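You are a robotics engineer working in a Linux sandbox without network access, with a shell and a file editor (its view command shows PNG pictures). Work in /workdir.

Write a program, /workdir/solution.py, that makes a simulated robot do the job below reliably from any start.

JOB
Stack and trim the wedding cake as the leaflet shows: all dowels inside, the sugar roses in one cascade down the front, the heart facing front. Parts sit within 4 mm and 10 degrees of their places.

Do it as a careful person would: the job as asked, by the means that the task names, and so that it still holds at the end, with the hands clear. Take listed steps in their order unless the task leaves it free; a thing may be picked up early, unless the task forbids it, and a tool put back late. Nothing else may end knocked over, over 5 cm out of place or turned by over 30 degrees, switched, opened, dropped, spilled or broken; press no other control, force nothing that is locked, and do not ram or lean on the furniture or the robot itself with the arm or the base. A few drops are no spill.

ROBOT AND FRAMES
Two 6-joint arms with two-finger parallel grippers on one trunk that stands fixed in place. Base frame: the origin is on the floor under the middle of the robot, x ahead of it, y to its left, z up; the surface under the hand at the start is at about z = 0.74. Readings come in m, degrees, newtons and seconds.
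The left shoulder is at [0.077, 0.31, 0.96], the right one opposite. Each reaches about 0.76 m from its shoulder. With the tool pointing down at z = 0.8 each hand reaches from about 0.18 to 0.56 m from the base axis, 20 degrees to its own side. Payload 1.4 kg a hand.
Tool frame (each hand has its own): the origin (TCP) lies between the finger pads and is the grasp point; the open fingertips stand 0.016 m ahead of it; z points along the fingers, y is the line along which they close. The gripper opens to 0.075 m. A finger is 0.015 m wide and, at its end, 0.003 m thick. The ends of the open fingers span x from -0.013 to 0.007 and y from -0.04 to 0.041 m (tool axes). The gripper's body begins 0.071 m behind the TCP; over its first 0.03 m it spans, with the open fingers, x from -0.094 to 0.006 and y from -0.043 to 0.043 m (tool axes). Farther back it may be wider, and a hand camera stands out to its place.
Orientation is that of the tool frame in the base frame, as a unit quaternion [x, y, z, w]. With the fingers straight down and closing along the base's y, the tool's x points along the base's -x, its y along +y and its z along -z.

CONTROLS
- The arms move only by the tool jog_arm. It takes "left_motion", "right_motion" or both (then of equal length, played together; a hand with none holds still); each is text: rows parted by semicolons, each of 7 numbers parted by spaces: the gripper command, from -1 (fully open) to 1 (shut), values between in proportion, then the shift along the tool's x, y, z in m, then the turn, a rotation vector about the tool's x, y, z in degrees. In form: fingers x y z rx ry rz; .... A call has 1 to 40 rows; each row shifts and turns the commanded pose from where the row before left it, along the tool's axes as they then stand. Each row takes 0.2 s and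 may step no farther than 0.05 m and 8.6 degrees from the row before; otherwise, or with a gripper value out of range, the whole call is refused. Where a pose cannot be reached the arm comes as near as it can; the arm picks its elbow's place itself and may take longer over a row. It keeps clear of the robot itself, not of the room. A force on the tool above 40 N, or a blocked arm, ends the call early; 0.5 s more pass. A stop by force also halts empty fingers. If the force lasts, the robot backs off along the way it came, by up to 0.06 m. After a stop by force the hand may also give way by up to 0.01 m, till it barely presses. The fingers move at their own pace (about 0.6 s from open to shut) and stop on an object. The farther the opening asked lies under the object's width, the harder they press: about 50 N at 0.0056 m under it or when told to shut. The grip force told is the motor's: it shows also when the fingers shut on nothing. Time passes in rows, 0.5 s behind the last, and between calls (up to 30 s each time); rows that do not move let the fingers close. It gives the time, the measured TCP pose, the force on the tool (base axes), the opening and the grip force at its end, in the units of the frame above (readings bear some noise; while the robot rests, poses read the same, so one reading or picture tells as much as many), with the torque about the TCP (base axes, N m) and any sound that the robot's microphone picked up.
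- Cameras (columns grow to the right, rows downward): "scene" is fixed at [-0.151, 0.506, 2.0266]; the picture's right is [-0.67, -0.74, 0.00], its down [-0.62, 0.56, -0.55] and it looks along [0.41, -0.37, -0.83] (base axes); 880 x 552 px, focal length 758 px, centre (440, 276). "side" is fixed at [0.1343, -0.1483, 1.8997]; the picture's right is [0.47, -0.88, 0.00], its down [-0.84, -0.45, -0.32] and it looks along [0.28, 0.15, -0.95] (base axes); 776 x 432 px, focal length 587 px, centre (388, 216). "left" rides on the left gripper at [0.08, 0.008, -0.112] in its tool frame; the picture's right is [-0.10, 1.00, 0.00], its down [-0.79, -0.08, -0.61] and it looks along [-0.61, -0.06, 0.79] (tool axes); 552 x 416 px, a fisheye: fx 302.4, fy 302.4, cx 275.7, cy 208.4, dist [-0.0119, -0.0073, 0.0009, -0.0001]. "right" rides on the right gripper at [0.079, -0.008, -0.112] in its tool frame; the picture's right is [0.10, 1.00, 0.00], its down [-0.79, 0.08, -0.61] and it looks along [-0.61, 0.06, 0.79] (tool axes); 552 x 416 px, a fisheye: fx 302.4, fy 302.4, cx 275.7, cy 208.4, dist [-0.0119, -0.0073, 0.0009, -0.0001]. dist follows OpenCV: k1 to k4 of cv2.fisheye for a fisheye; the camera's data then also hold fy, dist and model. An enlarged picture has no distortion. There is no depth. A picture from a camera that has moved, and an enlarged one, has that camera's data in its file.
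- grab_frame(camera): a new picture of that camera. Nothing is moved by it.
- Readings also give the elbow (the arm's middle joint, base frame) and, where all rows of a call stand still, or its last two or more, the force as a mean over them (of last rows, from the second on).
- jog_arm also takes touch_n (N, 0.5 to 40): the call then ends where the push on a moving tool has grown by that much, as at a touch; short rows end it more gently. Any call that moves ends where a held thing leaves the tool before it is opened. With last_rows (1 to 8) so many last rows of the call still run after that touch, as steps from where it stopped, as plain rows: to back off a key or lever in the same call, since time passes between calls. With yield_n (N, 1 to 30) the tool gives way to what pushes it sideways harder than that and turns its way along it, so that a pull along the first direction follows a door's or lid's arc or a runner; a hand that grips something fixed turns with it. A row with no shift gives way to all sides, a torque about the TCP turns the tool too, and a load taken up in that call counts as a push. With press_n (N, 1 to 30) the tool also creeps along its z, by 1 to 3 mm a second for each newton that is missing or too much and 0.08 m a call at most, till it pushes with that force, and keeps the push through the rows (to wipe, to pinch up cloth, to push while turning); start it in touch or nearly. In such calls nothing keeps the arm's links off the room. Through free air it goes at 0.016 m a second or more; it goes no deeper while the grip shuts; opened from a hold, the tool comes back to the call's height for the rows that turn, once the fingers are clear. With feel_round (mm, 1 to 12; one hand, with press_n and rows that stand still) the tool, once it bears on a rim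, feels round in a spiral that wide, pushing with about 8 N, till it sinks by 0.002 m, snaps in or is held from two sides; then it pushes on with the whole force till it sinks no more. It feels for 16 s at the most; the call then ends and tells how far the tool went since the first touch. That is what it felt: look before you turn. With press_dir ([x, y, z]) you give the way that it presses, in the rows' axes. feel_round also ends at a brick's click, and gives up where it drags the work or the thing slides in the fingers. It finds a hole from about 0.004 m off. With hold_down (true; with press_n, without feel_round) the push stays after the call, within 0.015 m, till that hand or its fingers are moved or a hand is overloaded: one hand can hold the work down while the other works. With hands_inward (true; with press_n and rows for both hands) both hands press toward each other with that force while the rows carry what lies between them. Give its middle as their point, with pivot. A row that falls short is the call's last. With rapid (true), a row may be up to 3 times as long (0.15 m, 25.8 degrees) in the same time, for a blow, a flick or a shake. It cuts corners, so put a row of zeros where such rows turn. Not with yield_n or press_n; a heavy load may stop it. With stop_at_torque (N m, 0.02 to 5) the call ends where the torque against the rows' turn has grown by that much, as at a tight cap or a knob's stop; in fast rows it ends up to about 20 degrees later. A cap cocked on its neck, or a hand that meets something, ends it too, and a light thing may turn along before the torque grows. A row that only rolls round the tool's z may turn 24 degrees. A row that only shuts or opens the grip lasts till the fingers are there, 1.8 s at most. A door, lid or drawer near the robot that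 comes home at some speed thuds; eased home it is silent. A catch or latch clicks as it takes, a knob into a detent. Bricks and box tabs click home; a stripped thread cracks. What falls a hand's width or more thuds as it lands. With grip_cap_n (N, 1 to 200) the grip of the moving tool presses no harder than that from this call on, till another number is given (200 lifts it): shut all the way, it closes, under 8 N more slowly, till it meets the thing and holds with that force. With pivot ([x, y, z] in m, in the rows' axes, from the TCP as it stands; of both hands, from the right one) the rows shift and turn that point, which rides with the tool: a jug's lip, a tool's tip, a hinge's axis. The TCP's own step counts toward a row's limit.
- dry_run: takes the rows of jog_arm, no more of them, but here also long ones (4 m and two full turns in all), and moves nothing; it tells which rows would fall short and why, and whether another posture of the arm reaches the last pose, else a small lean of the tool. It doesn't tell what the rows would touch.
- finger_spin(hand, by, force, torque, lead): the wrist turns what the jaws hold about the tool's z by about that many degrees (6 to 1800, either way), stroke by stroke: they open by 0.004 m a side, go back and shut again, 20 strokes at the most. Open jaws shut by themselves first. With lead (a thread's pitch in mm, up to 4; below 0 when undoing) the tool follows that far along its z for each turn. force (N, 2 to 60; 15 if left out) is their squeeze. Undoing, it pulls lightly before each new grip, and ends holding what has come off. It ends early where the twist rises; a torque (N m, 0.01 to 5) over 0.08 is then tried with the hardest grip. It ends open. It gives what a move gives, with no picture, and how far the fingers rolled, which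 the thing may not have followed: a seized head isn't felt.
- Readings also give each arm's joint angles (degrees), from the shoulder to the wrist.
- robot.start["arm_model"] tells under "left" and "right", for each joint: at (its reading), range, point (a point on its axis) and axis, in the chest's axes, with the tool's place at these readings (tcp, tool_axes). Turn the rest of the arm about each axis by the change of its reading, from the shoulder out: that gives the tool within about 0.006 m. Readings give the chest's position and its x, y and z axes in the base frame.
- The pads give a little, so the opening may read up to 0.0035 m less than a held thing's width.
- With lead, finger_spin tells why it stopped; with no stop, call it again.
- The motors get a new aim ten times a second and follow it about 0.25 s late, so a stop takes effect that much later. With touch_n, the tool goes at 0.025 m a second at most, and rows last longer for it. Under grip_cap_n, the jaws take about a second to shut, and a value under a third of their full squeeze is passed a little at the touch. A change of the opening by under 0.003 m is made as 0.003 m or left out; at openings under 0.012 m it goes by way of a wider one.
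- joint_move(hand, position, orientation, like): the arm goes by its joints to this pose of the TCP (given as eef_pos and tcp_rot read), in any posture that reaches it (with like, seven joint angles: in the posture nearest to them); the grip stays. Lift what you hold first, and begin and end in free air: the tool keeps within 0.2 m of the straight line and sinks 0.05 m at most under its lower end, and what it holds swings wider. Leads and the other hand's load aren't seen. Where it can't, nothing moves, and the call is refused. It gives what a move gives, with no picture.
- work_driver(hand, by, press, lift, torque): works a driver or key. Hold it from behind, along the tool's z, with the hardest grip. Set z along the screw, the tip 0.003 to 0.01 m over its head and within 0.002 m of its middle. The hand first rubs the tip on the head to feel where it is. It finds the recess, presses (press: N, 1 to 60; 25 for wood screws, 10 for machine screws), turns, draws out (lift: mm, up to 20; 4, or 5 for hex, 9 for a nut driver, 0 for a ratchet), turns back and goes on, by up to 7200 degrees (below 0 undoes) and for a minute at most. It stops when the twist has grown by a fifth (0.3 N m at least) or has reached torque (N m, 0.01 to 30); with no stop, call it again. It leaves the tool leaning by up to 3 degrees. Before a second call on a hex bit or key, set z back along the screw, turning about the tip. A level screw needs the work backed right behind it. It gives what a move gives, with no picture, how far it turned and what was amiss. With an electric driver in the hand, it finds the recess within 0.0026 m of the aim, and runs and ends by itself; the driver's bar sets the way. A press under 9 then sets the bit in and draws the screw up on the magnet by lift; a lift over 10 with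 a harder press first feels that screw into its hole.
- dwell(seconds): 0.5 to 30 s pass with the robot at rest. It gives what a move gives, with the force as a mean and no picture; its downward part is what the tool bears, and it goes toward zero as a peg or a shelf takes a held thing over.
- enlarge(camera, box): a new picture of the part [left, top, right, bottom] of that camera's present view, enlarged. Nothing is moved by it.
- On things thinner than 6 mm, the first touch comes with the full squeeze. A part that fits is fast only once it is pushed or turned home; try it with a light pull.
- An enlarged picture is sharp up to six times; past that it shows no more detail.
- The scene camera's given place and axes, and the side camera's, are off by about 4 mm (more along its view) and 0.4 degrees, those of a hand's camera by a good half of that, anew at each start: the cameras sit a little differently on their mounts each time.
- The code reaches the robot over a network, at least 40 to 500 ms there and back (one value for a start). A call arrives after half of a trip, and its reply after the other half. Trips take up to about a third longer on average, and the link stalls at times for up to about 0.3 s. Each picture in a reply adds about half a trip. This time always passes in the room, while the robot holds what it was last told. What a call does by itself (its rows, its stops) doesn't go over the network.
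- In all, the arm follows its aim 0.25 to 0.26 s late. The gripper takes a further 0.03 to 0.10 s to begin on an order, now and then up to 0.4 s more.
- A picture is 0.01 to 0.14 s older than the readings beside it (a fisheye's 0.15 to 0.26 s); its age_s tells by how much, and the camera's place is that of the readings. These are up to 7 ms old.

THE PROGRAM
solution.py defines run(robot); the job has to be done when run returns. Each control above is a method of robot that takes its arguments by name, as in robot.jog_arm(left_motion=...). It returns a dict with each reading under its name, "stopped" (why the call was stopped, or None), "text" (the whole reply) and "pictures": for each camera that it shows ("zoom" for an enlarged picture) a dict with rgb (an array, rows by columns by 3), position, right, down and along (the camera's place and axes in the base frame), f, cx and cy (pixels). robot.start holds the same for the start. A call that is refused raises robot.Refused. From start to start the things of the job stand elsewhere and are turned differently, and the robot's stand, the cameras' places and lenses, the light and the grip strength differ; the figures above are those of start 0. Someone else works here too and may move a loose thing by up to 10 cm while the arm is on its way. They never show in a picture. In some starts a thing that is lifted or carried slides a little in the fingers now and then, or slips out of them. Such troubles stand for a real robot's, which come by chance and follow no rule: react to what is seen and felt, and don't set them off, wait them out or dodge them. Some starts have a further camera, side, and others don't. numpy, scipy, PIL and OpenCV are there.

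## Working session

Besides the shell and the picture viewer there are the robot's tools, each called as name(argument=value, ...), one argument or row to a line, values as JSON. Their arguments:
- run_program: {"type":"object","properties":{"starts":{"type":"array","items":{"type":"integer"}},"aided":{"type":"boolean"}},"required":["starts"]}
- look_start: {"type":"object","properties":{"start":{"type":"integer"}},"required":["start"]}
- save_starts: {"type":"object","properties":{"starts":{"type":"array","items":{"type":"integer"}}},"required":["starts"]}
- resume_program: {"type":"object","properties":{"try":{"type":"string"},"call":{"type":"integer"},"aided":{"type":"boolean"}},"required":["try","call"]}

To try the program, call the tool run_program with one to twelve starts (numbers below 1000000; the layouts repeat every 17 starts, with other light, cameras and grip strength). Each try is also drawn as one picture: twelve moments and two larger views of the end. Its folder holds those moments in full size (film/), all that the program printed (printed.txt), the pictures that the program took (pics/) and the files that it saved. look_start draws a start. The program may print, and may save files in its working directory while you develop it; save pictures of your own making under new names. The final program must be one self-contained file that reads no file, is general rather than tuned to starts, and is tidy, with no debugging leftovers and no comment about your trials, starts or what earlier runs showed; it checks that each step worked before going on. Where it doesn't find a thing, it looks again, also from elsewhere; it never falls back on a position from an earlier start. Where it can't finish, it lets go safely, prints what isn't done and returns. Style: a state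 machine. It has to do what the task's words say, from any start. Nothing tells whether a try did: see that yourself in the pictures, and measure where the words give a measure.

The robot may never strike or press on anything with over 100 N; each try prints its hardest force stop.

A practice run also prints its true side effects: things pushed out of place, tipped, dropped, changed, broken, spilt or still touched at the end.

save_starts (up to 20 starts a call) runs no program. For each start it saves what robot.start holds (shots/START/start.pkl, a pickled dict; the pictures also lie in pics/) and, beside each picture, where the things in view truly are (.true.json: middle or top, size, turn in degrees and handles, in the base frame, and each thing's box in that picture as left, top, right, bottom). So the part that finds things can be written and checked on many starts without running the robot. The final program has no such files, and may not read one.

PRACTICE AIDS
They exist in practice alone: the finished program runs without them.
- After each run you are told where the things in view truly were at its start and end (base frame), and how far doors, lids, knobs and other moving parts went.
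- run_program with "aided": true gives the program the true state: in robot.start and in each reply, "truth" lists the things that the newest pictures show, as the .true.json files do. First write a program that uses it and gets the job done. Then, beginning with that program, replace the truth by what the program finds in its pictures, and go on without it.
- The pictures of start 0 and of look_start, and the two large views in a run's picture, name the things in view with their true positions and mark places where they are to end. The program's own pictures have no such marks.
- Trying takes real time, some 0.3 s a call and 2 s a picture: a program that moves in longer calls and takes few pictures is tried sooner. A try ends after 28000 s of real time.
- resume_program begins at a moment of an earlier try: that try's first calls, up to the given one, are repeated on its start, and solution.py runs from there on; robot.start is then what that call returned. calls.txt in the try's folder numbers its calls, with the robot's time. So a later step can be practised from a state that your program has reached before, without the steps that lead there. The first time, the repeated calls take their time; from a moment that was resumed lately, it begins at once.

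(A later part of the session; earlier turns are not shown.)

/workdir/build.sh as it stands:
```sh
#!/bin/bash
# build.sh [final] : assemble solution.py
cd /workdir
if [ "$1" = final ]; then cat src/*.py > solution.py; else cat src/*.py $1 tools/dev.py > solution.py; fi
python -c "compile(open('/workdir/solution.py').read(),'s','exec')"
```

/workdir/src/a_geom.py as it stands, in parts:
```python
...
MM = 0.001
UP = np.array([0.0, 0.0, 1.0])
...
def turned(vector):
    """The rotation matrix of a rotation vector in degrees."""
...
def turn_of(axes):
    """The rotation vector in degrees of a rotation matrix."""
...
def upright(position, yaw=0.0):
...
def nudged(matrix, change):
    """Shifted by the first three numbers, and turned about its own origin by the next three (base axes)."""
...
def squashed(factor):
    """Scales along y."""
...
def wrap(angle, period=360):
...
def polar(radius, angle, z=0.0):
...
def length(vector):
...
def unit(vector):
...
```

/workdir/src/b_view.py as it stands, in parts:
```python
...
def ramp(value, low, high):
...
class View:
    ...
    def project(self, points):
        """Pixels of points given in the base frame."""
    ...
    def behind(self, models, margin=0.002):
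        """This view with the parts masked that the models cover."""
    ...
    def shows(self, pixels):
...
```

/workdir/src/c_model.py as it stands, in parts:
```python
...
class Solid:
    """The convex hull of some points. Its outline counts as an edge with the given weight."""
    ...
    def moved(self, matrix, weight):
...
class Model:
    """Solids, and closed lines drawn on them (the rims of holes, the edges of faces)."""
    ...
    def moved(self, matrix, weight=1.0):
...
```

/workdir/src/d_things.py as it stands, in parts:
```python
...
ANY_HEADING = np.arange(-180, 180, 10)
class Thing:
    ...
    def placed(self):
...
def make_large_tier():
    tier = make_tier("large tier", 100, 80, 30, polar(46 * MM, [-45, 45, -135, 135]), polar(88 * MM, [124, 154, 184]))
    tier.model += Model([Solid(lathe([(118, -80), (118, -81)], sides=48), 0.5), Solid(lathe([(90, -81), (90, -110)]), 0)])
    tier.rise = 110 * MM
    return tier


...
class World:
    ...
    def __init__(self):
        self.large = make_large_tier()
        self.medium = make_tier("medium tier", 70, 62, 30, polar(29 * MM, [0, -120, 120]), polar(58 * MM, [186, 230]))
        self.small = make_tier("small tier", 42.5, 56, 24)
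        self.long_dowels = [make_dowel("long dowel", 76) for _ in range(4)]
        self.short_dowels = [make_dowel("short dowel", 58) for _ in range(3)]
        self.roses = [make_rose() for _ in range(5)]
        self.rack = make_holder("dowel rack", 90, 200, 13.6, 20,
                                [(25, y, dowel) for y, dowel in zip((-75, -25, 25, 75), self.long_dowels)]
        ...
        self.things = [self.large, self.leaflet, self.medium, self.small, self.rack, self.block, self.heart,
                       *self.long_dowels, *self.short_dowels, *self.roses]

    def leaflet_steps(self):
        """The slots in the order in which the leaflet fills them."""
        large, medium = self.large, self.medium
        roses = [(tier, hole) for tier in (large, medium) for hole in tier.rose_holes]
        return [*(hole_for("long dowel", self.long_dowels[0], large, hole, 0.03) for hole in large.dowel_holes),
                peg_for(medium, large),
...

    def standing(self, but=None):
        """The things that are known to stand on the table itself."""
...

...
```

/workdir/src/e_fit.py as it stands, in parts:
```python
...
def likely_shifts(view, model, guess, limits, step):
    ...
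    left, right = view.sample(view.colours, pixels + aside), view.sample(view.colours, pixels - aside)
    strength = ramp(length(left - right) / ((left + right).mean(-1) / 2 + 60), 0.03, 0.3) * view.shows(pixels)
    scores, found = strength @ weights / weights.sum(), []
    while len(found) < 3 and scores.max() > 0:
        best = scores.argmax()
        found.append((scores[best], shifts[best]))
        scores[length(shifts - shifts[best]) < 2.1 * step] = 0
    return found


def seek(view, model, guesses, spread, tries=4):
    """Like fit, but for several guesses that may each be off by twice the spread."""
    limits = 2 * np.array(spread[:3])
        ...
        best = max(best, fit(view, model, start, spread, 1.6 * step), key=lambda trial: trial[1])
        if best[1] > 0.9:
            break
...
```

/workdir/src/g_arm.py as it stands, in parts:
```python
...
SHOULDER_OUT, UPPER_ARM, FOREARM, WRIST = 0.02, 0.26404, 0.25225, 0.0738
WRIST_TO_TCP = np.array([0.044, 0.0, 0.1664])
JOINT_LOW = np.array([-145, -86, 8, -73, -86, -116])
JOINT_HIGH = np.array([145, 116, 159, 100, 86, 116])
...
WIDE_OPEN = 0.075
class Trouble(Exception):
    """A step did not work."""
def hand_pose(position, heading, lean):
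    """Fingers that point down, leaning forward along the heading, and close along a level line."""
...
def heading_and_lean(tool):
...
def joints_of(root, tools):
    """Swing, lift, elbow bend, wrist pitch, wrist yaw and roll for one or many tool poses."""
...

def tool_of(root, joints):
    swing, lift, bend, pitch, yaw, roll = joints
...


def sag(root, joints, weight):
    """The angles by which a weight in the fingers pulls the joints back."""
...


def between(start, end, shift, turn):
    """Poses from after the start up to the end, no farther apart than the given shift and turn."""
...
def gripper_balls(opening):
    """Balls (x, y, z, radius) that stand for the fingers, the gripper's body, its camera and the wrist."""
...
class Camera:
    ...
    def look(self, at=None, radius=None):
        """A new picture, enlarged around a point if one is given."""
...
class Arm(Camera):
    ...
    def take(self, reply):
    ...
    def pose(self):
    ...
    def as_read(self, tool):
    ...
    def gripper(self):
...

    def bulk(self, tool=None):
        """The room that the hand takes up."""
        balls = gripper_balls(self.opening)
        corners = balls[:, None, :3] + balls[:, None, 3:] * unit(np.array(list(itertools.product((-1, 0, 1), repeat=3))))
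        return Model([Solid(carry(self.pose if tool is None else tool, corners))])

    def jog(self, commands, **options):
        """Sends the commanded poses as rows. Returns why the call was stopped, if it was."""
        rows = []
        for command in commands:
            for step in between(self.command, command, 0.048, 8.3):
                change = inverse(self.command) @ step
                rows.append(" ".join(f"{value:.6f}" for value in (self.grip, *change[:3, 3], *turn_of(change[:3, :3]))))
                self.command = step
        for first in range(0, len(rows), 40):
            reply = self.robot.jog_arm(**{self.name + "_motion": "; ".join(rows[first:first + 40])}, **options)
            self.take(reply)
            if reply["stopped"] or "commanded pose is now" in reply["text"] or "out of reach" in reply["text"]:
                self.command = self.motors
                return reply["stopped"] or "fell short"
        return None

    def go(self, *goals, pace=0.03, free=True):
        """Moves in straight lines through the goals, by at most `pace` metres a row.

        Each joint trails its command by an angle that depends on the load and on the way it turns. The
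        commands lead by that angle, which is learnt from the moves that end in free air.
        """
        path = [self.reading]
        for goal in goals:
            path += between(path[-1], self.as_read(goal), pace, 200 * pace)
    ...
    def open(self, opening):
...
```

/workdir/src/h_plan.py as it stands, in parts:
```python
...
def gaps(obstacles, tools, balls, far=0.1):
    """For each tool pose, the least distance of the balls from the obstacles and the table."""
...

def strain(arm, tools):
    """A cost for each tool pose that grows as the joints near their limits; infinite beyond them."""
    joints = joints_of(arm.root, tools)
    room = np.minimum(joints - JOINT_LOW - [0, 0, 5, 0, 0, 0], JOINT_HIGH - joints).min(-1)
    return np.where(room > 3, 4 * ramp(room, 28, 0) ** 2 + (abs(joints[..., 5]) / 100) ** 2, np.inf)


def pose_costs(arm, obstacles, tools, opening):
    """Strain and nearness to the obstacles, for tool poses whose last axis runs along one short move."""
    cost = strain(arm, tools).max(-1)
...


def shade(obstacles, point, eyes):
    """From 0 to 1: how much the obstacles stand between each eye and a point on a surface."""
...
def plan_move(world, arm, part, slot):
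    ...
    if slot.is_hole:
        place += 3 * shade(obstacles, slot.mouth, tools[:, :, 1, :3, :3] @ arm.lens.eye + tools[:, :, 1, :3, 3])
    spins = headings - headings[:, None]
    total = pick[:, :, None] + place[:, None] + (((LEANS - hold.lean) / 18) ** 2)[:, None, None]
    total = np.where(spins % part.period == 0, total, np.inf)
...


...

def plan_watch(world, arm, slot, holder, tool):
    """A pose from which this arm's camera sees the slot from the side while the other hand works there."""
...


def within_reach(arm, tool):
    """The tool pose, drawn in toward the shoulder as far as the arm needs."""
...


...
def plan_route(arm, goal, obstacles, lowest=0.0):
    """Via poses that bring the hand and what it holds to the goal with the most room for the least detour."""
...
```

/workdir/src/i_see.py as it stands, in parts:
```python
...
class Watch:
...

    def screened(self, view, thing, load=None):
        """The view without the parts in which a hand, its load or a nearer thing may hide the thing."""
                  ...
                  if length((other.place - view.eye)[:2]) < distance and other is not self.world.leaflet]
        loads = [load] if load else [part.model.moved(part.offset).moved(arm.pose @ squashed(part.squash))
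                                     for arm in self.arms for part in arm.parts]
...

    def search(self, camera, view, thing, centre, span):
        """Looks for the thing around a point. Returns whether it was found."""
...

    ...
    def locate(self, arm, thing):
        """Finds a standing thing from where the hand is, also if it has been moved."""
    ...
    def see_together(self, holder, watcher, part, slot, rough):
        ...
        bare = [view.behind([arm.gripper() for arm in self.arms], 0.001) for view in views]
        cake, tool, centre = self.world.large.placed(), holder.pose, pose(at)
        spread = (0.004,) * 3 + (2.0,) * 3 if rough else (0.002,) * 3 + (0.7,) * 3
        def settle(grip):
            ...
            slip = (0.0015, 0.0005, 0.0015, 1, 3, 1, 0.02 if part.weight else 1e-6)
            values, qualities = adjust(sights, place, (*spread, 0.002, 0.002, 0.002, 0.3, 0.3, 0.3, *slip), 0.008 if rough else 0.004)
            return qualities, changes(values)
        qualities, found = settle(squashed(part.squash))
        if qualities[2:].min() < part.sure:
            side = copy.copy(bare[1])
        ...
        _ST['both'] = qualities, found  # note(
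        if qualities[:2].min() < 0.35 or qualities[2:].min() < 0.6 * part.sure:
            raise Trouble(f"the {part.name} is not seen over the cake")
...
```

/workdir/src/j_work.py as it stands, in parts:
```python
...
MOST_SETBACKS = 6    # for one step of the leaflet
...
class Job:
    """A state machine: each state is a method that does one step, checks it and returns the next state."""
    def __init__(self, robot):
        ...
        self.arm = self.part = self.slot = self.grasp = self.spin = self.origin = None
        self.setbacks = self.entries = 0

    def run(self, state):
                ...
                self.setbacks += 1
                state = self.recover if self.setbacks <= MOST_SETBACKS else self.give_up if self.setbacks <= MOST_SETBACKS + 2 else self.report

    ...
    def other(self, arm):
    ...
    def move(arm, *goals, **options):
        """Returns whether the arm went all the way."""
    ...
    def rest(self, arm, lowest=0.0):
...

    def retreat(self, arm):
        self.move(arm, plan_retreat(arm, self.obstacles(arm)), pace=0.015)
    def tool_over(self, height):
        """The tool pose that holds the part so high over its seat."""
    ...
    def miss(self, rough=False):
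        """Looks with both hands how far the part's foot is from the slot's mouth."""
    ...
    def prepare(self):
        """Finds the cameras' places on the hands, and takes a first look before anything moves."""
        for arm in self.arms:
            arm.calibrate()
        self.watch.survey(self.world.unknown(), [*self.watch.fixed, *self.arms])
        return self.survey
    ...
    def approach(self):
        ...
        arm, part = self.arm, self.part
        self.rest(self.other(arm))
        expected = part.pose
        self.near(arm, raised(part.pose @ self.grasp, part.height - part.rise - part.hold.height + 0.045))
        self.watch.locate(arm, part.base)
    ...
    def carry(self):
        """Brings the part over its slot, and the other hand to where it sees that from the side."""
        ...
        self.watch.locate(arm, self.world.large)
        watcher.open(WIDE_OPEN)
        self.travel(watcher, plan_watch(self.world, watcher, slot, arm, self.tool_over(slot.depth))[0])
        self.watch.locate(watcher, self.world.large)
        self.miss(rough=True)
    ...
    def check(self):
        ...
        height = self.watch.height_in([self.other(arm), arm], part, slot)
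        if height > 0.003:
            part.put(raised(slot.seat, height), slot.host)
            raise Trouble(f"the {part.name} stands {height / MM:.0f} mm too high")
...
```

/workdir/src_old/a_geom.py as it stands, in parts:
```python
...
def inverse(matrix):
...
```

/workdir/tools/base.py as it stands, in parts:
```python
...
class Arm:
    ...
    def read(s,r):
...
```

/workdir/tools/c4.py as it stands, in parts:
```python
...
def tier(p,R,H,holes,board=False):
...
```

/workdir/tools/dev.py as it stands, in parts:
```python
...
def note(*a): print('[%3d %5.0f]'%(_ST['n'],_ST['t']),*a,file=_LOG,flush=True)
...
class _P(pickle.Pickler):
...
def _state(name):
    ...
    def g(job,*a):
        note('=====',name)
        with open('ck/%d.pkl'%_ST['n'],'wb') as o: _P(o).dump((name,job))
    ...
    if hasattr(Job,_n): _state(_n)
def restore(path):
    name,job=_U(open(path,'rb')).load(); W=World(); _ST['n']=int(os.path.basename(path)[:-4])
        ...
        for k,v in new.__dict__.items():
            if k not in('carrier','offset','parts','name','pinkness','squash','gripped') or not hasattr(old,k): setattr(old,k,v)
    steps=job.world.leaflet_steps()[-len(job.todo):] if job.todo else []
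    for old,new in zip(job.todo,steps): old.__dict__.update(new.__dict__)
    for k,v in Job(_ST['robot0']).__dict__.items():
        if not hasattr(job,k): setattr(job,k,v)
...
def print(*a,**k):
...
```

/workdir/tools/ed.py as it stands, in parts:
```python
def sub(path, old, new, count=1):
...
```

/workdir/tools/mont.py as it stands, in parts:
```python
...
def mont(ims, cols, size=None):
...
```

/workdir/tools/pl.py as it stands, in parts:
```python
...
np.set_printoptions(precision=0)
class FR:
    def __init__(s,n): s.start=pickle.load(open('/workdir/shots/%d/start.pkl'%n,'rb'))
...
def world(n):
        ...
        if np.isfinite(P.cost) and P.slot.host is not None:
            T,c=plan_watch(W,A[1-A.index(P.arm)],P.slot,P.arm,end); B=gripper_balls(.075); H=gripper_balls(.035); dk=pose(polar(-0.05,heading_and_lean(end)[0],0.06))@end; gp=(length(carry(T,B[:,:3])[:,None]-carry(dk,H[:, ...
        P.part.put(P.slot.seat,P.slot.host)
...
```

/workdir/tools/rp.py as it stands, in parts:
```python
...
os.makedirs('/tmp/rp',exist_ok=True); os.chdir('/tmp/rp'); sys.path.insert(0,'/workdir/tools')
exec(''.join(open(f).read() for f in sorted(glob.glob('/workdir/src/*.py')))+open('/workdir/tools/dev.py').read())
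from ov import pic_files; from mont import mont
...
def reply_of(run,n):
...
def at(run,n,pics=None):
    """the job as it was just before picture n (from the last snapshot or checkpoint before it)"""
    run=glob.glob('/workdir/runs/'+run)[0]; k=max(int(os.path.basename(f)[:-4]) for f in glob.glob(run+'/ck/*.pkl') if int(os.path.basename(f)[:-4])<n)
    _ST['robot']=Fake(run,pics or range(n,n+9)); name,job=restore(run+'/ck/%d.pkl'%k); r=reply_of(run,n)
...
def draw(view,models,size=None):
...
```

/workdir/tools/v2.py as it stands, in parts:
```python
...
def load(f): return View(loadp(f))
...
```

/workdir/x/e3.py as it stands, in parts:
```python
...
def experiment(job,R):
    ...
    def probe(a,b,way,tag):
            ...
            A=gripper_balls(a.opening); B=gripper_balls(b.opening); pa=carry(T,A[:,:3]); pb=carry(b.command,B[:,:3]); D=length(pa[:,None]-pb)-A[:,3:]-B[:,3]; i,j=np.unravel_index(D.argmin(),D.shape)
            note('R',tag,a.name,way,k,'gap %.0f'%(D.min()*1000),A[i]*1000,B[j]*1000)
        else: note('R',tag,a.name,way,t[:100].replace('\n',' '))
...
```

View /workdir/my/m1.png

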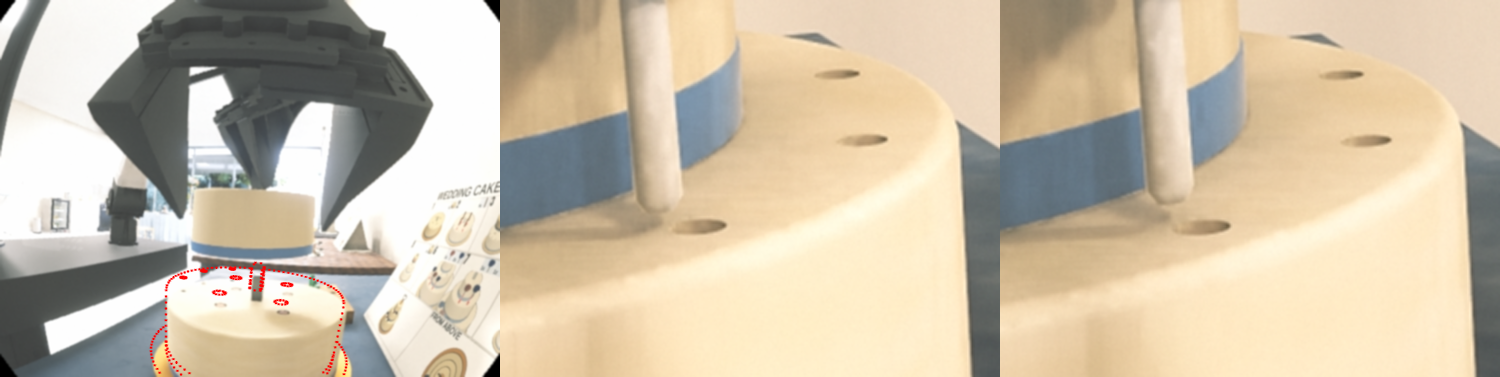

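```bash
cd /workdir && cat > x/e4.py <<'E'
import re,pickle
def run(robot):
    job=Job(robot); out=[]; rng=np.random.default_rng(1); a=job.arms[1]
    for k in range(110):
        h=rng.uniform(-50,100); lean=rng.uniform(5,65); z=rng.uniform(.8,1.12); y=rng.uniform(-.45,.15)
        T=hand_pose([.40,y,z],h,lean); way=np.array([-1,0,0.])
        if not np.isfinite(strain(a,T)): continue
        c=inverse(a.command)@T; d=T[:3,:3].T@way*.008
        t=robot.dry_run(right_motion='; '.join([' '.join('%f'%v for v in (-1,*c[:3,3],*turn_of(c[:3,:3])))]+['-1 %f %f %f 0 0 0'%tuple(d)]*39))['text']
        m=re.search(r'\(row (\d+): ([^;]*)',t); n=int(m.group(1)) if m else 40
        out.append((pose(way*.008*(n-1))@T,m.group(2) if m else '',n))
    pickle.dump((out,a.root),open('body.pkl','wb'))
E
./build.sh x/e4.py; cat > /tmp/t2.py <<'E'
exec(open('/workdir/tools/rp.py').read())
def bones(a):
    j=joints_of(a.root,a.reading); T=upright(a.root,j[0])@pose([SHOULDER_OUT,0,0]); P=[T[:3,3]]
    for ang,l in ((j[1],UPPER_ARM),(j[2],FOREARM),(j[3],WRIST)): T=T@pose(axes=turned([0,ang,0]))@pose(l*UP); P.append(T[:3,3])
    return np.array(P)
for r,n in (('034_start104',467),('034_start106',392),('034_start106',552),('034_start106',560)):
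    job=at(r,n+1); [a.take(reply_of(glob.glob('/workdir/runs/'+r)[0],n)) for a in job.arms]
    B=[]
    for a in job.arms:
        b=gripper_balls(a.opening); P=bones(a); e=np.array([[*(P[1]+s*(P[2]-P[1])),.04] for s in np.linspace(0,1,6)]); B.append(np.vstack([np.c_[carry(a.reading,b[:,:3]),b[:,3]],e])); print('  ',a.name,a.reading[:3,3]*1000,np.array(heading_and_lean(a.reading)))
    D=length(B[0][:,None,:3]-B[1][:,:3])-B[0][:,3:]-B[1][:,3]; i,j=np.unravel_index(D.argmin(),D.shape); print(r,n,job.part.name,job.arm.name,'gap %.0f'%(D.min()*1000),i-len(b),j-len(b))
E
python /tmp/t2.py
```

```text
   left [ 284.4  444.2 1038.7] [-26.5  13.4]
   right [ 342.5 -110.1  910.3] [ 0.4 41.6]
034_start104 467 blue rose right gap 372 0 -1
   left [422.6 130.4 926.5] [-95.7  56.9]
   right [396.1 -14.8 877.2] [-42.4  40.2]
034_start106 392 blue rose right gap 55 -44 -1
   left [ 286.9  -73.3 1070.6] [-6.9 56. ]
   right [ 423.   -74.8 1041.5] [87.7 36.9]
034_start106 552 heart right gap 56 -44 3
   left [ 284.7  -79.7 1069.5] [-6.5 56.6]
   right [ 420.3  -75.8 1042.2] [88.6 36.8]
034_start106 560 heart right gap 52 -15 2
```

run_program(
  starts=[102],
)

```text
start 102: the program ran to its end; ended at 21 s after 85 calls; force stops 0; side effects: none; picture: runs/035_start102/film.png
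truly, at the start (base frame, m): long dowel middle [0.578, 0.251, 0.786], turned -82.0 degrees; long dowel middle [0.585, 0.202, 0.786], turned -82.0 degrees; long dowel middle [0.592, 0.152, 0.786], turned -82.0 degrees; long dowel middle [0.599, 0.103, 0.786], turned -82.0 degrees; medium cake tier middle [0.388, 0.21, 0.786], turned 90.0 degrees; short dowel middle [0.532, 0.219, 0.777], turned -82.0 degrees; short dowel middle [0.539, 0.17, 0.777], turned -82.0 degrees; short dowel middle [0.546, 0.12, 0.777], turned -82.0 degrees; small cake tier middle [0.375, -0.352, 0.78], turned -147.0 degrees; blue sugar rose middle [0.599, -0.29, 0.775], turned -96.0 degrees; pink sugar rose middle [0.592, -0.349, 0.775], turned -96.0 degrees; blue sugar rose middle [0.586, -0.409, 0.775], turned -96.0 degrees; pink sugar rose middle [0.542, -0.314, 0.775], turned -96.0 degrees; blue sugar rose middle [0.535, -0.373, 0.775], turned -96.0 degrees; heart topper middle [0.457, -0.537, 0.78], turned 138.0 degrees; sugar flower block middle [0.565, -0.346, 0.754], turned -96.0 degrees
truly, at the end (base frame, m): long dowel middle [0.578, 0.251, 0.786], turned -82.0 degrees; long dowel middle [0.585, 0.202, 0.786], turned -82.0 degrees; long dowel middle [0.592, 0.152, 0.786], turned -82.0 degrees; long dowel middle [0.599, 0.103, 0.786], turned -82.0 degrees; medium cake tier middle [0.388, 0.21, 0.786], turned 90.0 degrees; short dowel middle [0.532, 0.219, 0.777], turned -82.0 degrees; short dowel middle [0.539, 0.17, 0.777], turned -82.0 degrees; short dowel middle [0.546, 0.12, 0.777], turned -82.0 degrees; small cake tier middle [0.375, -0.352, 0.78], turned -147.0 degrees; blue sugar rose middle [0.599, -0.29, 0.775], turned -96.0 degrees; pink sugar rose middle [0.592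, -0.349, 0.775], turned -96.0 degrees; blue sugar rose middle [0.586, -0.409, 0.775], turned -96.0 degrees; pink sugar rose middle [0.542, -0.314, 0.775], turned -96.0 degrees; blue sugar rose middle [0.535, -0.373, 0.775], turned -96.0 degrees; heart topper middle [0.457, -0.537, 0.78], turned 138.0 degrees; sugar flower block middle [0.565, -0.346, 0.754], turned -96.0 degrees
```

```bash
cd /workdir && cat > /tmp/t3.py <<'E'
exec(open('/workdir/tools/rp.py').read())
from collections import Counter
from scipy.optimize import minimize
out,root=pickle.load(open('/workdir/runs/035_start102/body.pkl','rb')); print(Counter(o[1][:30] for o in out),root)
B=gripper_balls(.075)
hit=[T for T,w,n in out if 'body' in w and n>1]; free=[T for T,w,n in out if 'body' not in w and n>1]+[pose([.016,0,0])@T for T in hit]
def gap(T,p):
    c=carry(T,B[:,:3]); d=np.c_[c[:,0]-p[0],np.maximum(abs(c[:,1])-p[3],0),c[:,2]-p[1]].clip(0); return (length(d)-B[:,3]).min()
for p in ([.12,.96,0,.36],[.12,1.0,0,.36],[.14,.96,0,.36],[.1,.92,0,.36]): print(p,'hit',np.percentile([gap(T,p)*1000 for T in hit],[0,10,50,90,100]),'free',np.percentile([gap(T,p)*1000 for T in free],[0,10,50]))
rows=[]
for T in hit:
    cam=carry(T,[.082,0,-.114]); w=carry(T,[-.044,0,-.2]); rows.append((*(cam*1000),*(w*1000),*heading_and_lean(T),gap(T,[.12,.96,0,.36])*1000))
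for r in sorted(rows,key=lambda r:r[1])[::2]: print(' '.join('%.0f'%x for x in r),end=' | ')
E
python /tmp/t3.py
```

```text
Counter({"the arm would meet the robot's": 45, '': 18, 'joint 4 at its end (1 is at th': 16, 'joint 6 at its end (1 is at th': 4, 'joint 3 at its end (1 is at th': 1, 'joint 4, 6 at its end (1 is at': 1}) [ 0.1 -0.3  1. ]
[0.12, 0.96, 0, 0.36] hit [-28.  -28.   -4.4  23.   97.4] free [-28.  -28.    9.6]
[0.12, 1.0, 0, 0.36] hit [-39.2 -28.  -21.5  21.6  58.4] free [-42. -28.  -0.]
[0.14, 0.96, 0, 0.36] hit [-28.  -28.  -13.4  14.1  97.4] free [-28. -28.   0.]
[0.1, 0.92, 0, 0.36] hit [-28.  -20.   24.3  54.1 137.4] free [-28.   -7.7  40.3]
140 -519 855 167 -489 1002 47 40 58 | 152 -403 938 170 -347 1079 72 33 0 | 13 -369 970 98 -386 1095 -11 21 -15 | 180 -356 831 194 -356 983 2 50 17 | 117 -330 890 174 -324 1032 6 34 -28 | 190 -324 919 205 -229 1037 80 17 21 | 147 -320 943 129 -311 1095 -26 63 -1 | 125 -303 904 143 -313 1055 -28 48 -23 | 137 -288 916 180 -323 1058 -38 34 -11 | 123 -252 978 210 -201 1093 30 14 -10 | 92 -239 1007 83 -246 1159 40 60 19 | 82 -229 925 141 -263 1061 -30 29 -28 | 77 -214 928 150 -176 1057 27 23 -28 | 19 -206 928 71 -210 1071 -4 36 -28 | 170 -181 944 191 -99 1071 75 22 11 | 187 -82 830 172 -75 982 -26 62 -4 | 7 -54 978 -14 -57 1129 9 63 -10 | -14 -50 900 -6 -46 1052 26 52 -28 | 0 -27 1050 -7 -36 1202 51 60 62 | 132 -22 921 161 34 1060 62 32 -16 | -6 4 1003 2 11 1155 44 52 15 | 171 20 903 206 102 1027 67 20 23 | 51 102 935 115 76 1071 -22 29 -28 | 
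```

```bash
cd /workdir && python - <<'E'
import sys; sys.path.insert(0,'/workdir/tools')
from ed import *
F='src/e_fit.py'
between(F,'    scores, found = strength @ weights','def seek','''    scores, found = strength @ weights / weights.sum(), []
    sight = unit(points.mean(0) - view.eye)
    while len(found) < 6 and scores.max() > 0:
        best = scores.argmax()
        found.append((scores[best], shifts[best]))
        scores[length(np.cross(shifts - shifts[best], sight)) < 1.6 * step] = 0
    return found


''')
sub(F,'spread, tries=4)','spread, tries=6)')
sub(F,'if best[1] > 0.9:','if best[1] > 0.85:')
sub(F,'0.03, 0.3) * view.shows(pixels)','0.03, 0.2) * view.shows(pixels)')
A='src/g_arm.py'
between(A,'def tool_of(','def sag(','''def links_of(root, joints):
    """The frames at the elbow, at the wrist's two joints and at the TCP."""
    swing, lift, bend, pitch, yaw, roll = joints
    frames = [upright(root, swing) @ pose([SHOULDER_OUT, 0, 0])]
    for angle, link in ((lift, UPPER_ARM), (bend, FOREARM), (pitch, WRIST)):
        frames.append(frames[-1] @ pose(axes=turned([0, angle, 0])) @ pose(link * UP))
    return [*frames[1:], frames[-1] @ pose(axes=turned([-yaw, 0, 0]) @ turned(roll * UP)) @ pose(WRIST_TO_TCP)]


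def tool_of(root, joints):
    return links_of(root, joints)[-1]


''')
between(A,'    def bulk(self','    def go(','''    def bulk(self, tool=None):
        """The room that the hand and the forearm take up."""
        tool = self.pose if tool is None else tool
        around, balls = unit(np.array(list(itertools.product((-1, 0, 1), repeat=3)))), gripper_balls(self.opening)
        forearm = [frame[:3, 3] + 0.04 * around for frame in links_of(self.root, joints_of(self.root, tool))[:2]]
        return Model([Solid(carry(tool, balls[:, None, :3] + balls[:, None, 3:] * around)), Solid(forearm)])

    def rows(self, commands):
        """The text of a motion from the present commanded pose through these."""
        changes = [inverse(before) @ after for before, after in zip([self.command, *commands], commands)]
        rows = [" ".join(f"{value:.6f}" for value in (self.grip, *change[:3, 3], *turn_of(change[:3, :3]))) for change in changes]
        return {self.name + "_motion": "; ".join(rows)}

    def can_go(self, *goals):
        """Asks the robot whether the arm would get through the goals without meeting the trunk or the other arm."""
        return "fall short" not in self.robot.dry_run(**self.rows([self.as_read(goal) for goal in goals]))["text"]

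    def jog(self, commands, **options):
        """Sends the commanded poses as rows. Returns why the call was stopped, if it was."""
        steps = [step for before, after in zip([self.command, *commands], commands) for step in between(before, after, 0.048, 8.3)]
        for first in range(0, len(steps), 40):
            reply = self.robot.jog_arm(**self.rows(steps[first:first + 40]), **options)
            self.take(reply)
            if reply["stopped"] or "commanded pose is now" in reply["text"] or "out of reach" in reply["text"]:
                self.command = self.motors
                return reply["stopped"] or "fell short"
            self.command = steps[first:first + 40][-1]
        return None

''')
P='src/h_plan.py'
between(P,'    joints = joints_of(arm.root, tools)\n    room','def pose_costs','''    joints = joints_of(arm.root, tools)
    room = np.minimum(joints - JOINT_LOW - [0, 0, 5, 0, 0, 0], JOINT_HIGH - joints).min(-1)
    by_shoulder = ramp(length((eyes_of(arm, tools) - arm.root)[..., :2]), 0.135, 0.1)
    return np.where(room > 3, 4 * ramp(room, 28, 0) ** 2 + (abs(joints[..., 5]) / 100) ** 2 + 10 * by_shoulder, np.inf)


''')
sub(P,'def strain(arm','''def eyes_of(arm, tools):
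    return tools[..., :3, :3] @ arm.lens.eye + tools[..., :3, 3]


def strain(arm''')
sub(P,'as the joints near their limits; infinite beyond them.','as the joints near their limits, or the camera the shoulder.')
sub(P,'tools[:, :, 1, :3, :3] @ arm.lens.eye + tools[:, :, 1, :3, 3]','eyes_of(arm, tools[:, :, 1])')
sub(P,"    total = pick[:, :, None] + place[:, None] +","    total = (pick + world.whim(pick.shape))[:, :, None] + (place + world.whim(place.shape))[:, None] +")
between(P,'def plan_watch','def within_reach','''def plan_posts(world, arm, slot, holder, tool):
    """Poses, the best first, from which this arm's camera sees the slot from the side while the other hand works there."""
    options = [(heading, distance, *slant) for heading in ANY_HEADING for distance in (0.24, 0.27, 0.3, 0.33, 0.36, 0.4)
               for slant in ((35, 32), (45, 23), (52, 20))]
    headings, distances, leans, slopes = np.array(options).T
    eyes = slot.mouth + polar(-distances, headings, distances * np.tan(np.radians(slopes)))
    tools = np.array([hand_pose(eye, heading, lean) @ pose(-arm.lens.eye) for eye, heading, lean in zip(eyes, headings, leans)])
    heading, obstacles, balls = heading_and_lean(tool)[0], world.obstacles(), gripper_balls(WIDE_OPEN)
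    aside = wrap(heading - headings) * np.sign(arm.root[1])
    cost = strain(arm, tools) + ((aside - 85) / 25) ** 2 + 8 * abs(distances - 0.3) + ((leans - 43) / 12) ** 2 + world.whim(len(tools))
    tools, eyes, cost = (values[cost < 15] for values in (tools, eyes, cost))
    hand = holder.bulk() + holder.bulk(tool) + holder.bulk(pose(polar(-0.05, heading, 0.04)) @ tool)
    cost += 8 * shade(obstacles, slot.mouth + 0.002 * UP, eyes) + 20 * ramp(gaps(obstacles, tools, balls), 0.045, 0.01)
    cost += 8 * ramp(gaps(hand, tools, balls, 0.14), 0.07, 0.0)
    note('post', np.sort(cost)[:4], np.array(heading_and_lean(tools[cost.argmin()])))
    return tools[np.argsort(cost)[:15]]


''')
T='src/d_things.py'
sub(T,'''*self.long_dowels, *self.short_dowels, *self.roses]
''','''*self.long_dowels, *self.short_dowels, *self.roses]
        self.setbacks, self.dice = 0, np.random.default_rng(0)

    def whim(self, shape):
        """Costs by chance, so that a step that has failed is not tried in just the same way again."""
        return self.dice.uniform(0, min(1.2 * self.setbacks, 4), shape)
''')
sub(T,'''    def standing(self''','''    def cake_around(self, host):
        """The cake with the marks of one tier alone, since each has some play on its peg."""
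        def shape(thing):
            return sum(map(shape, thing.parts), thing.model.moved(thing.pose, float(thing.colour == "cream")))
        return Model(shape(self.large).solids, host.model.moved(host.pose).lines)

    def standing(self''')
sub(T,'    tier.rise = 110 * MM\n','    tier.rise, tier.sure = 110 * MM, 0.56\n')
S='src/i_see.py'
sub(S,'def screened(self, view, thing, load=None):','def screened(self, view, thing):')
between(S,'        loads = [load] if load','    def search','''        loads = [part.model.moved(arm.pose @ squashed(part.squash) @ part.offset) for arm in self.arms for part in arm.parts]
        return view.behind(models + loads + [arm.gripper() for arm in self.arms])

''')
between(S,'        cake, tool, centre =','            slip =','''        cake, tool, axis = self.world.cake_around(slot.host), holder.pose, pose(slot.host.place)
        spread = (0.004,) * 3 + (2.0,) * 3 if rough else (0.002,) * 3 + (0.7,) * 3

        def settle(grip):
            held = part.model.moved(part.offset)
            sights = [(view.behind([held.moved(tool @ grip)], 0.003 if rough else 0.001), cake) for view in bare]
            sights += [(view, held + cake.moved(inverse(tool @ grip), 0)) for view in bare]

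            def changes(values):
                hand = axis @ upright((0, 0, 0), values[19]) @ inverse(axis) @ nudged(tool, values) @ inverse(tool)
                return hand, nudged(axis, values[6:]) @ inverse(axis), nudged(grip, values[12:]) @ squashed(1 + values[18])

            def place(values):
                hand, eye, grasp = changes(values)
                return [inverse(hand), inverse(eye), tool @ grasp, inverse(eye) @ hand @ tool @ grasp]

''')
sub(S,"(*spread, 0.002, 0.002, 0.002, 0.3, 0.3, 0.3, *slip)","(*spread, 0.002, 0.002, 0.002, 0.3, 0.3, 2, *slip, 2)")
sub(S,"if qualities[:2].min() < 0.35 or qualities[2:].min() < 0.6 * part.sure:","if qualities[:2].min() < 0.35 or qualities[3] < 0.6 * part.sure or qualities[2] < (0.1 if rough else 0.3):")
sub(S,"if qualities[2:].min() < part.sure:","if qualities[3] < 0.7:")
J='src/j_work.py'
s=open('/workdir/'+J).read().replace('self.setbacks = self.entries = 0','self.entries = 0').replace('self.setbacks','self.world.setbacks'); open('/workdir/'+J,'w').write(s)
between(J,"                state = self.recover if","    # Moves",'''                over = self.world.setbacks - MOST_SETBACKS
                state = self.recover if over <= 0 else self.give_up if over <= 2 else self.report

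''')
sub(J,'''    def retreat(self''','''    def rest_both(self, lowest=0.0):
        """The hand that is farther out makes way first."""
        for arm in sorted(self.arms, key=lambda arm: length((arm.pose[:3, 3] - arm.root)[:2])):
            self.rest(arm, lowest)

    def post(self, watcher):
        """Brings the free hand to where it sees the slot from the side."""
        watcher.open(WIDE_OPEN)
        for goal in plan_posts(self.world, watcher, self.slot, self.arm, self.tool_over(self.slot.depth)):
            route = plan_route(watcher, goal, self.obstacles(watcher))
            if watcher.can_go(*route):
                self.move(watcher, *route, pace=0.035)
                return
        raise Trouble(f"the {watcher.name} arm has no place to watch from")

    def retreat(self''')
sub(J,"The hand that is farther out makes way first.","The hand that is less far out makes way first.")
sub(J,'''        for arm in self.arms:
            self.rest(arm, 1.02)
''','''        self.rest_both(1.02)
''')
sub(J,'''        for arm in self.arms:
            self.rest(arm)
''','''        self.rest_both()
''')
between(J,'        watcher.open(WIDE_OPEN)\n        self.travel','        self.watch.locate(watcher','        self.post(watcher)\n')
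sub(J,'''        if height > 0.003:
''','''        self.rest(self.other(arm))
        if height > 0.003:
''')
sub('tools/dev.py',"for k,v in Job(_ST['robot0'])","for k,v in W.__dict__.items():\n        if not hasattr(job.world,k): setattr(job.world,k,v)\n    for k,v in Job(_ST['robot0'])")
sub('tools/dev.py',"if k not in('carrier','offset','parts','name','pinkness','squash','gripped')","if k not in('carrier','offset','parts','name','pinkness','squash','done')")
sub('tools/dev.py',"def restore(path):",'''def _snap(name):
    f=getattr(Watch,name)
    def g(*a,**k):
        if _ST.get('job') and not os.path.exists('ck/%d.pkl'%_ST['n']):
            with open('ck/%d.pkl'%_ST['n'],'wb') as o: _P(o).dump((name,_ST['job']))
        return f(*a,**k)
    setattr(Watch,name,g)
for _n in ('locate','see_together','height_in'): _snap(_n)
def restore(path):''')
sub('tools/dev.py',"        note('=====',name)","        note('=====',name); _ST['job']=job")
sub('tools/pl.py',"T,c=plan_watch(W,A[1-A.index(P.arm)],P.slot,P.arm,end);","T=plan_posts(W,A[1-A.index(P.arm)],P.slot,P.arm,end)[0]; c=LAST[0][0];")
sub('tools/pl.py',"class FR:","LAST=[0]\ndef note(*a): LAST[0]=a[1]\nclass FR:")
E
./build.sh; cat > /tmp/t1.py <<'E'
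exec(open('/workdir/tools/rp.py').read())
ims=[]
for n in (187,194,201,208,215,222):
    job=at('034_start103',n); arm=job.arms[1]; W=job.world
    try: job.watch.locate(arm,W.large); print(n,'q %.2f'%_ST['fit'][0],arm.shift*1000,turn_of(arm.twist))
    except Trouble as e: print(n,e)
for n in (444,450,465):
    job=at('034_start107',n); W=job.world; h=job.arm; w=job.other(h)
    for k in range(3):
        _ST['robot'].ns=[n,n+1]; m=job.miss(); print(n,m*1000,_ST['both'][0]*100,[turn_of(x[:3,:3]) for x in _ST['both'][1][:2]])
        if k==0:
            _ST['robot'].ns=[n,n+1]
            for a in (h,w):
                v=a.look(job.slot.mouth,.05); im=draw(v,[W.cake_around(job.slot.host),job.part.placed()],900); c=900-v.project(job.slot.mouth)*900/v.size[0]; x,y=c.astype(int); ims.append(im[y-110:y+70,x-120:x+120])
cv2.imwrite('/workdir/my/m1.png',mont(ims,6))
E
python /tmp/t1.py
```

```text
187 the large tier is not where it was
194 the large tier is not where it was
201 the large tier is not where it was
208 the large tier is not where it was
215 the large tier is not where it was
222 the large tier is not where it was
444 [ 3.  -1.2  2.7] [73.1 88.  83.  83.8] [array([ 0. , -0.2,  0.7]), array([-0.1,  0.1, -2.6])]
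444 [ 3.2 -1.2  2.5] [72.9 88.7 83.5 87.8] [array([-0. , -0. , -0.1]), array([-0. ,  0. , -0.2])]
444 [ 3.2 -1.2  2.5] [74.3 89.  82.5 85.8] [array([-0., -0., -0.]), array([ 0.,  0., -0.])]
450 [3.2 0.2 2.7] [71.1 84.  83.1 81.1] [array([-0.,  0.,  0.]), array([ 0. , -0.1, -2.4])]
450 [3.2 0.1 2.5] [71.6 84.5 82.8 83.7] [array([-0., -0.,  0.]), array([ 0. ,  0. , -0.1])]
450 [3.2 0.1 2.5] [72.5 85.  82.7 86.7] [array([-0., -0., -0.]), array([ 0.,  0., -0.])]
465 [ 2.4 -0.7  3.6] [75.  83.7 79.  78.3] [array([-0.1,  0.3, -0.1]), array([ 0.1, -0. , -2.6])]
465 [ 2.5 -0.8  3.4] [75.3 83.5 77.8 85.3] [array([ 0., -0., -0.]), array([ 0. ,  0.1, -0.3])]
465 [ 2.7 -0.9  3.3] [77.2 85.1 75.6 87.9] [array([ 0., -0., -0.]), array([ 0. ,  0. , -0.1])]
```

View /workdir/my/m1.png

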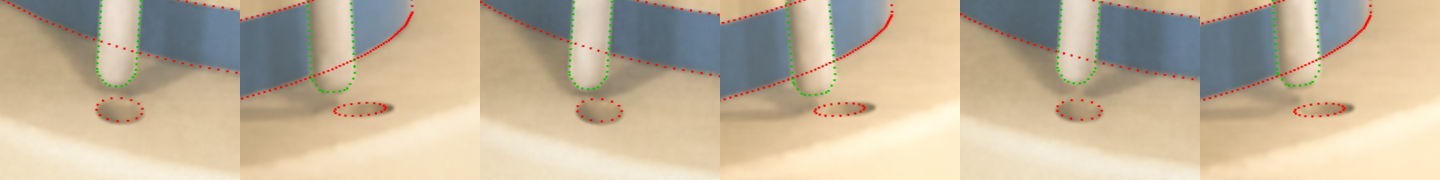

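```bash
cd /workdir; ls; wc -l src/*.py tools/*.py; cat build.sh; cat /tmp/t1.py
```

```text
build.sh
my
pics
resume.txt
runs
shots
solution.py
src
src_old
start0
tools
x
    81 src/a_geom.py
    78 src/b_view.py
   104 src/c_model.py
   234 src/d_things.py
   108 src/e_fit.py
    64 src/f_find.py
   257 src/g_arm.py
   159 src/h_plan.py
   159 src/i_see.py
   314 src/j_work.py
    22 tools/a1.py
    15 tools/a2.py
    11 tools/a3.py
    12 tools/b1.py
    69 tools/base.py
    25 tools/c1.py
    12 tools/c2.py
    20 tools/c3.py
    21 tools/c4.py
    24 tools/c5.py
    22 tools/c6.py
   110 tools/dev.py
    28 tools/e1.py
    37 tools/e2.py
    37 tools/e3.py
    12 tools/e4.py
    17 tools/e5.py
     4 tools/ed.py
    37 tools/g0.py
    15 tools/lay.py
    17 tools/mont.py
     6 tools/mv.py
    20 tools/ov.py
    16 tools/ovm.py
     4 tools/p1.py
    43 tools/pl.py
    11 tools/plot.py
    33 tools/rp.py
    25 tools/s1.py
    27 tools/s2.py
    23 tools/sm.py
    16 tools/t1.py
     6 tools/t2.py
    21 tools/t3.py
     6 tools/t4.py
    16 tools/t5.py
    27 tools/t6.py
    78 tools/v1.py
    53 tools/v2.py
    10 tools/zm.py
  2566 total
#!/bin/bash
# build.sh [final] : assemble solution.py
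cd /workdir
if [ "$1" = final ]; then cat src/*.py > solution.py; else cat src/*.py $1 tools/dev.py > solution.py; fi
python -c "compile(open('/workdir/solution.py').read(),'s','exec')"
exec(open('/workdir/tools/rp.py').read())
ims=[]
for n in (187,194,201,208,215,222):
    job=at('034_start103',n); arm=job.arms[1]; W=job.world
    try: job.watch.locate(arm,W.large); print(n,'q %.2f'%_ST['fit'][0],arm.shift*1000,turn_of(arm.twist))
    except Trouble as e: print(n,e)
for n in (444,450,465):
    job=at('034_start107',n); W=job.world; h=job.arm; w=job.other(h)
    for k in range(3):
        _ST['robot'].ns=[n,n+1]; m=job.miss(); print(n,m*1000,_ST['both'][0]*100,[turn_of(x[:3,:3]) for x in _ST['both'][1][:2]])
        if k==0:
            _ST['robot'].ns=[n,n+1]
            for a in (h,w):
                v=a.look(job.slot.mouth,.05); im=draw(v,[W.cake_around(job.slot.host),job.part.placed()],900); c=900-v.project(job.slot.mouth)*900/v.size[0]; x,y=c.astype(int); ims.append(im[y-110:y+70,x-120:x+120])
cv2.imwrite('/workdir/my/m1.png',mont(ims,6))
```

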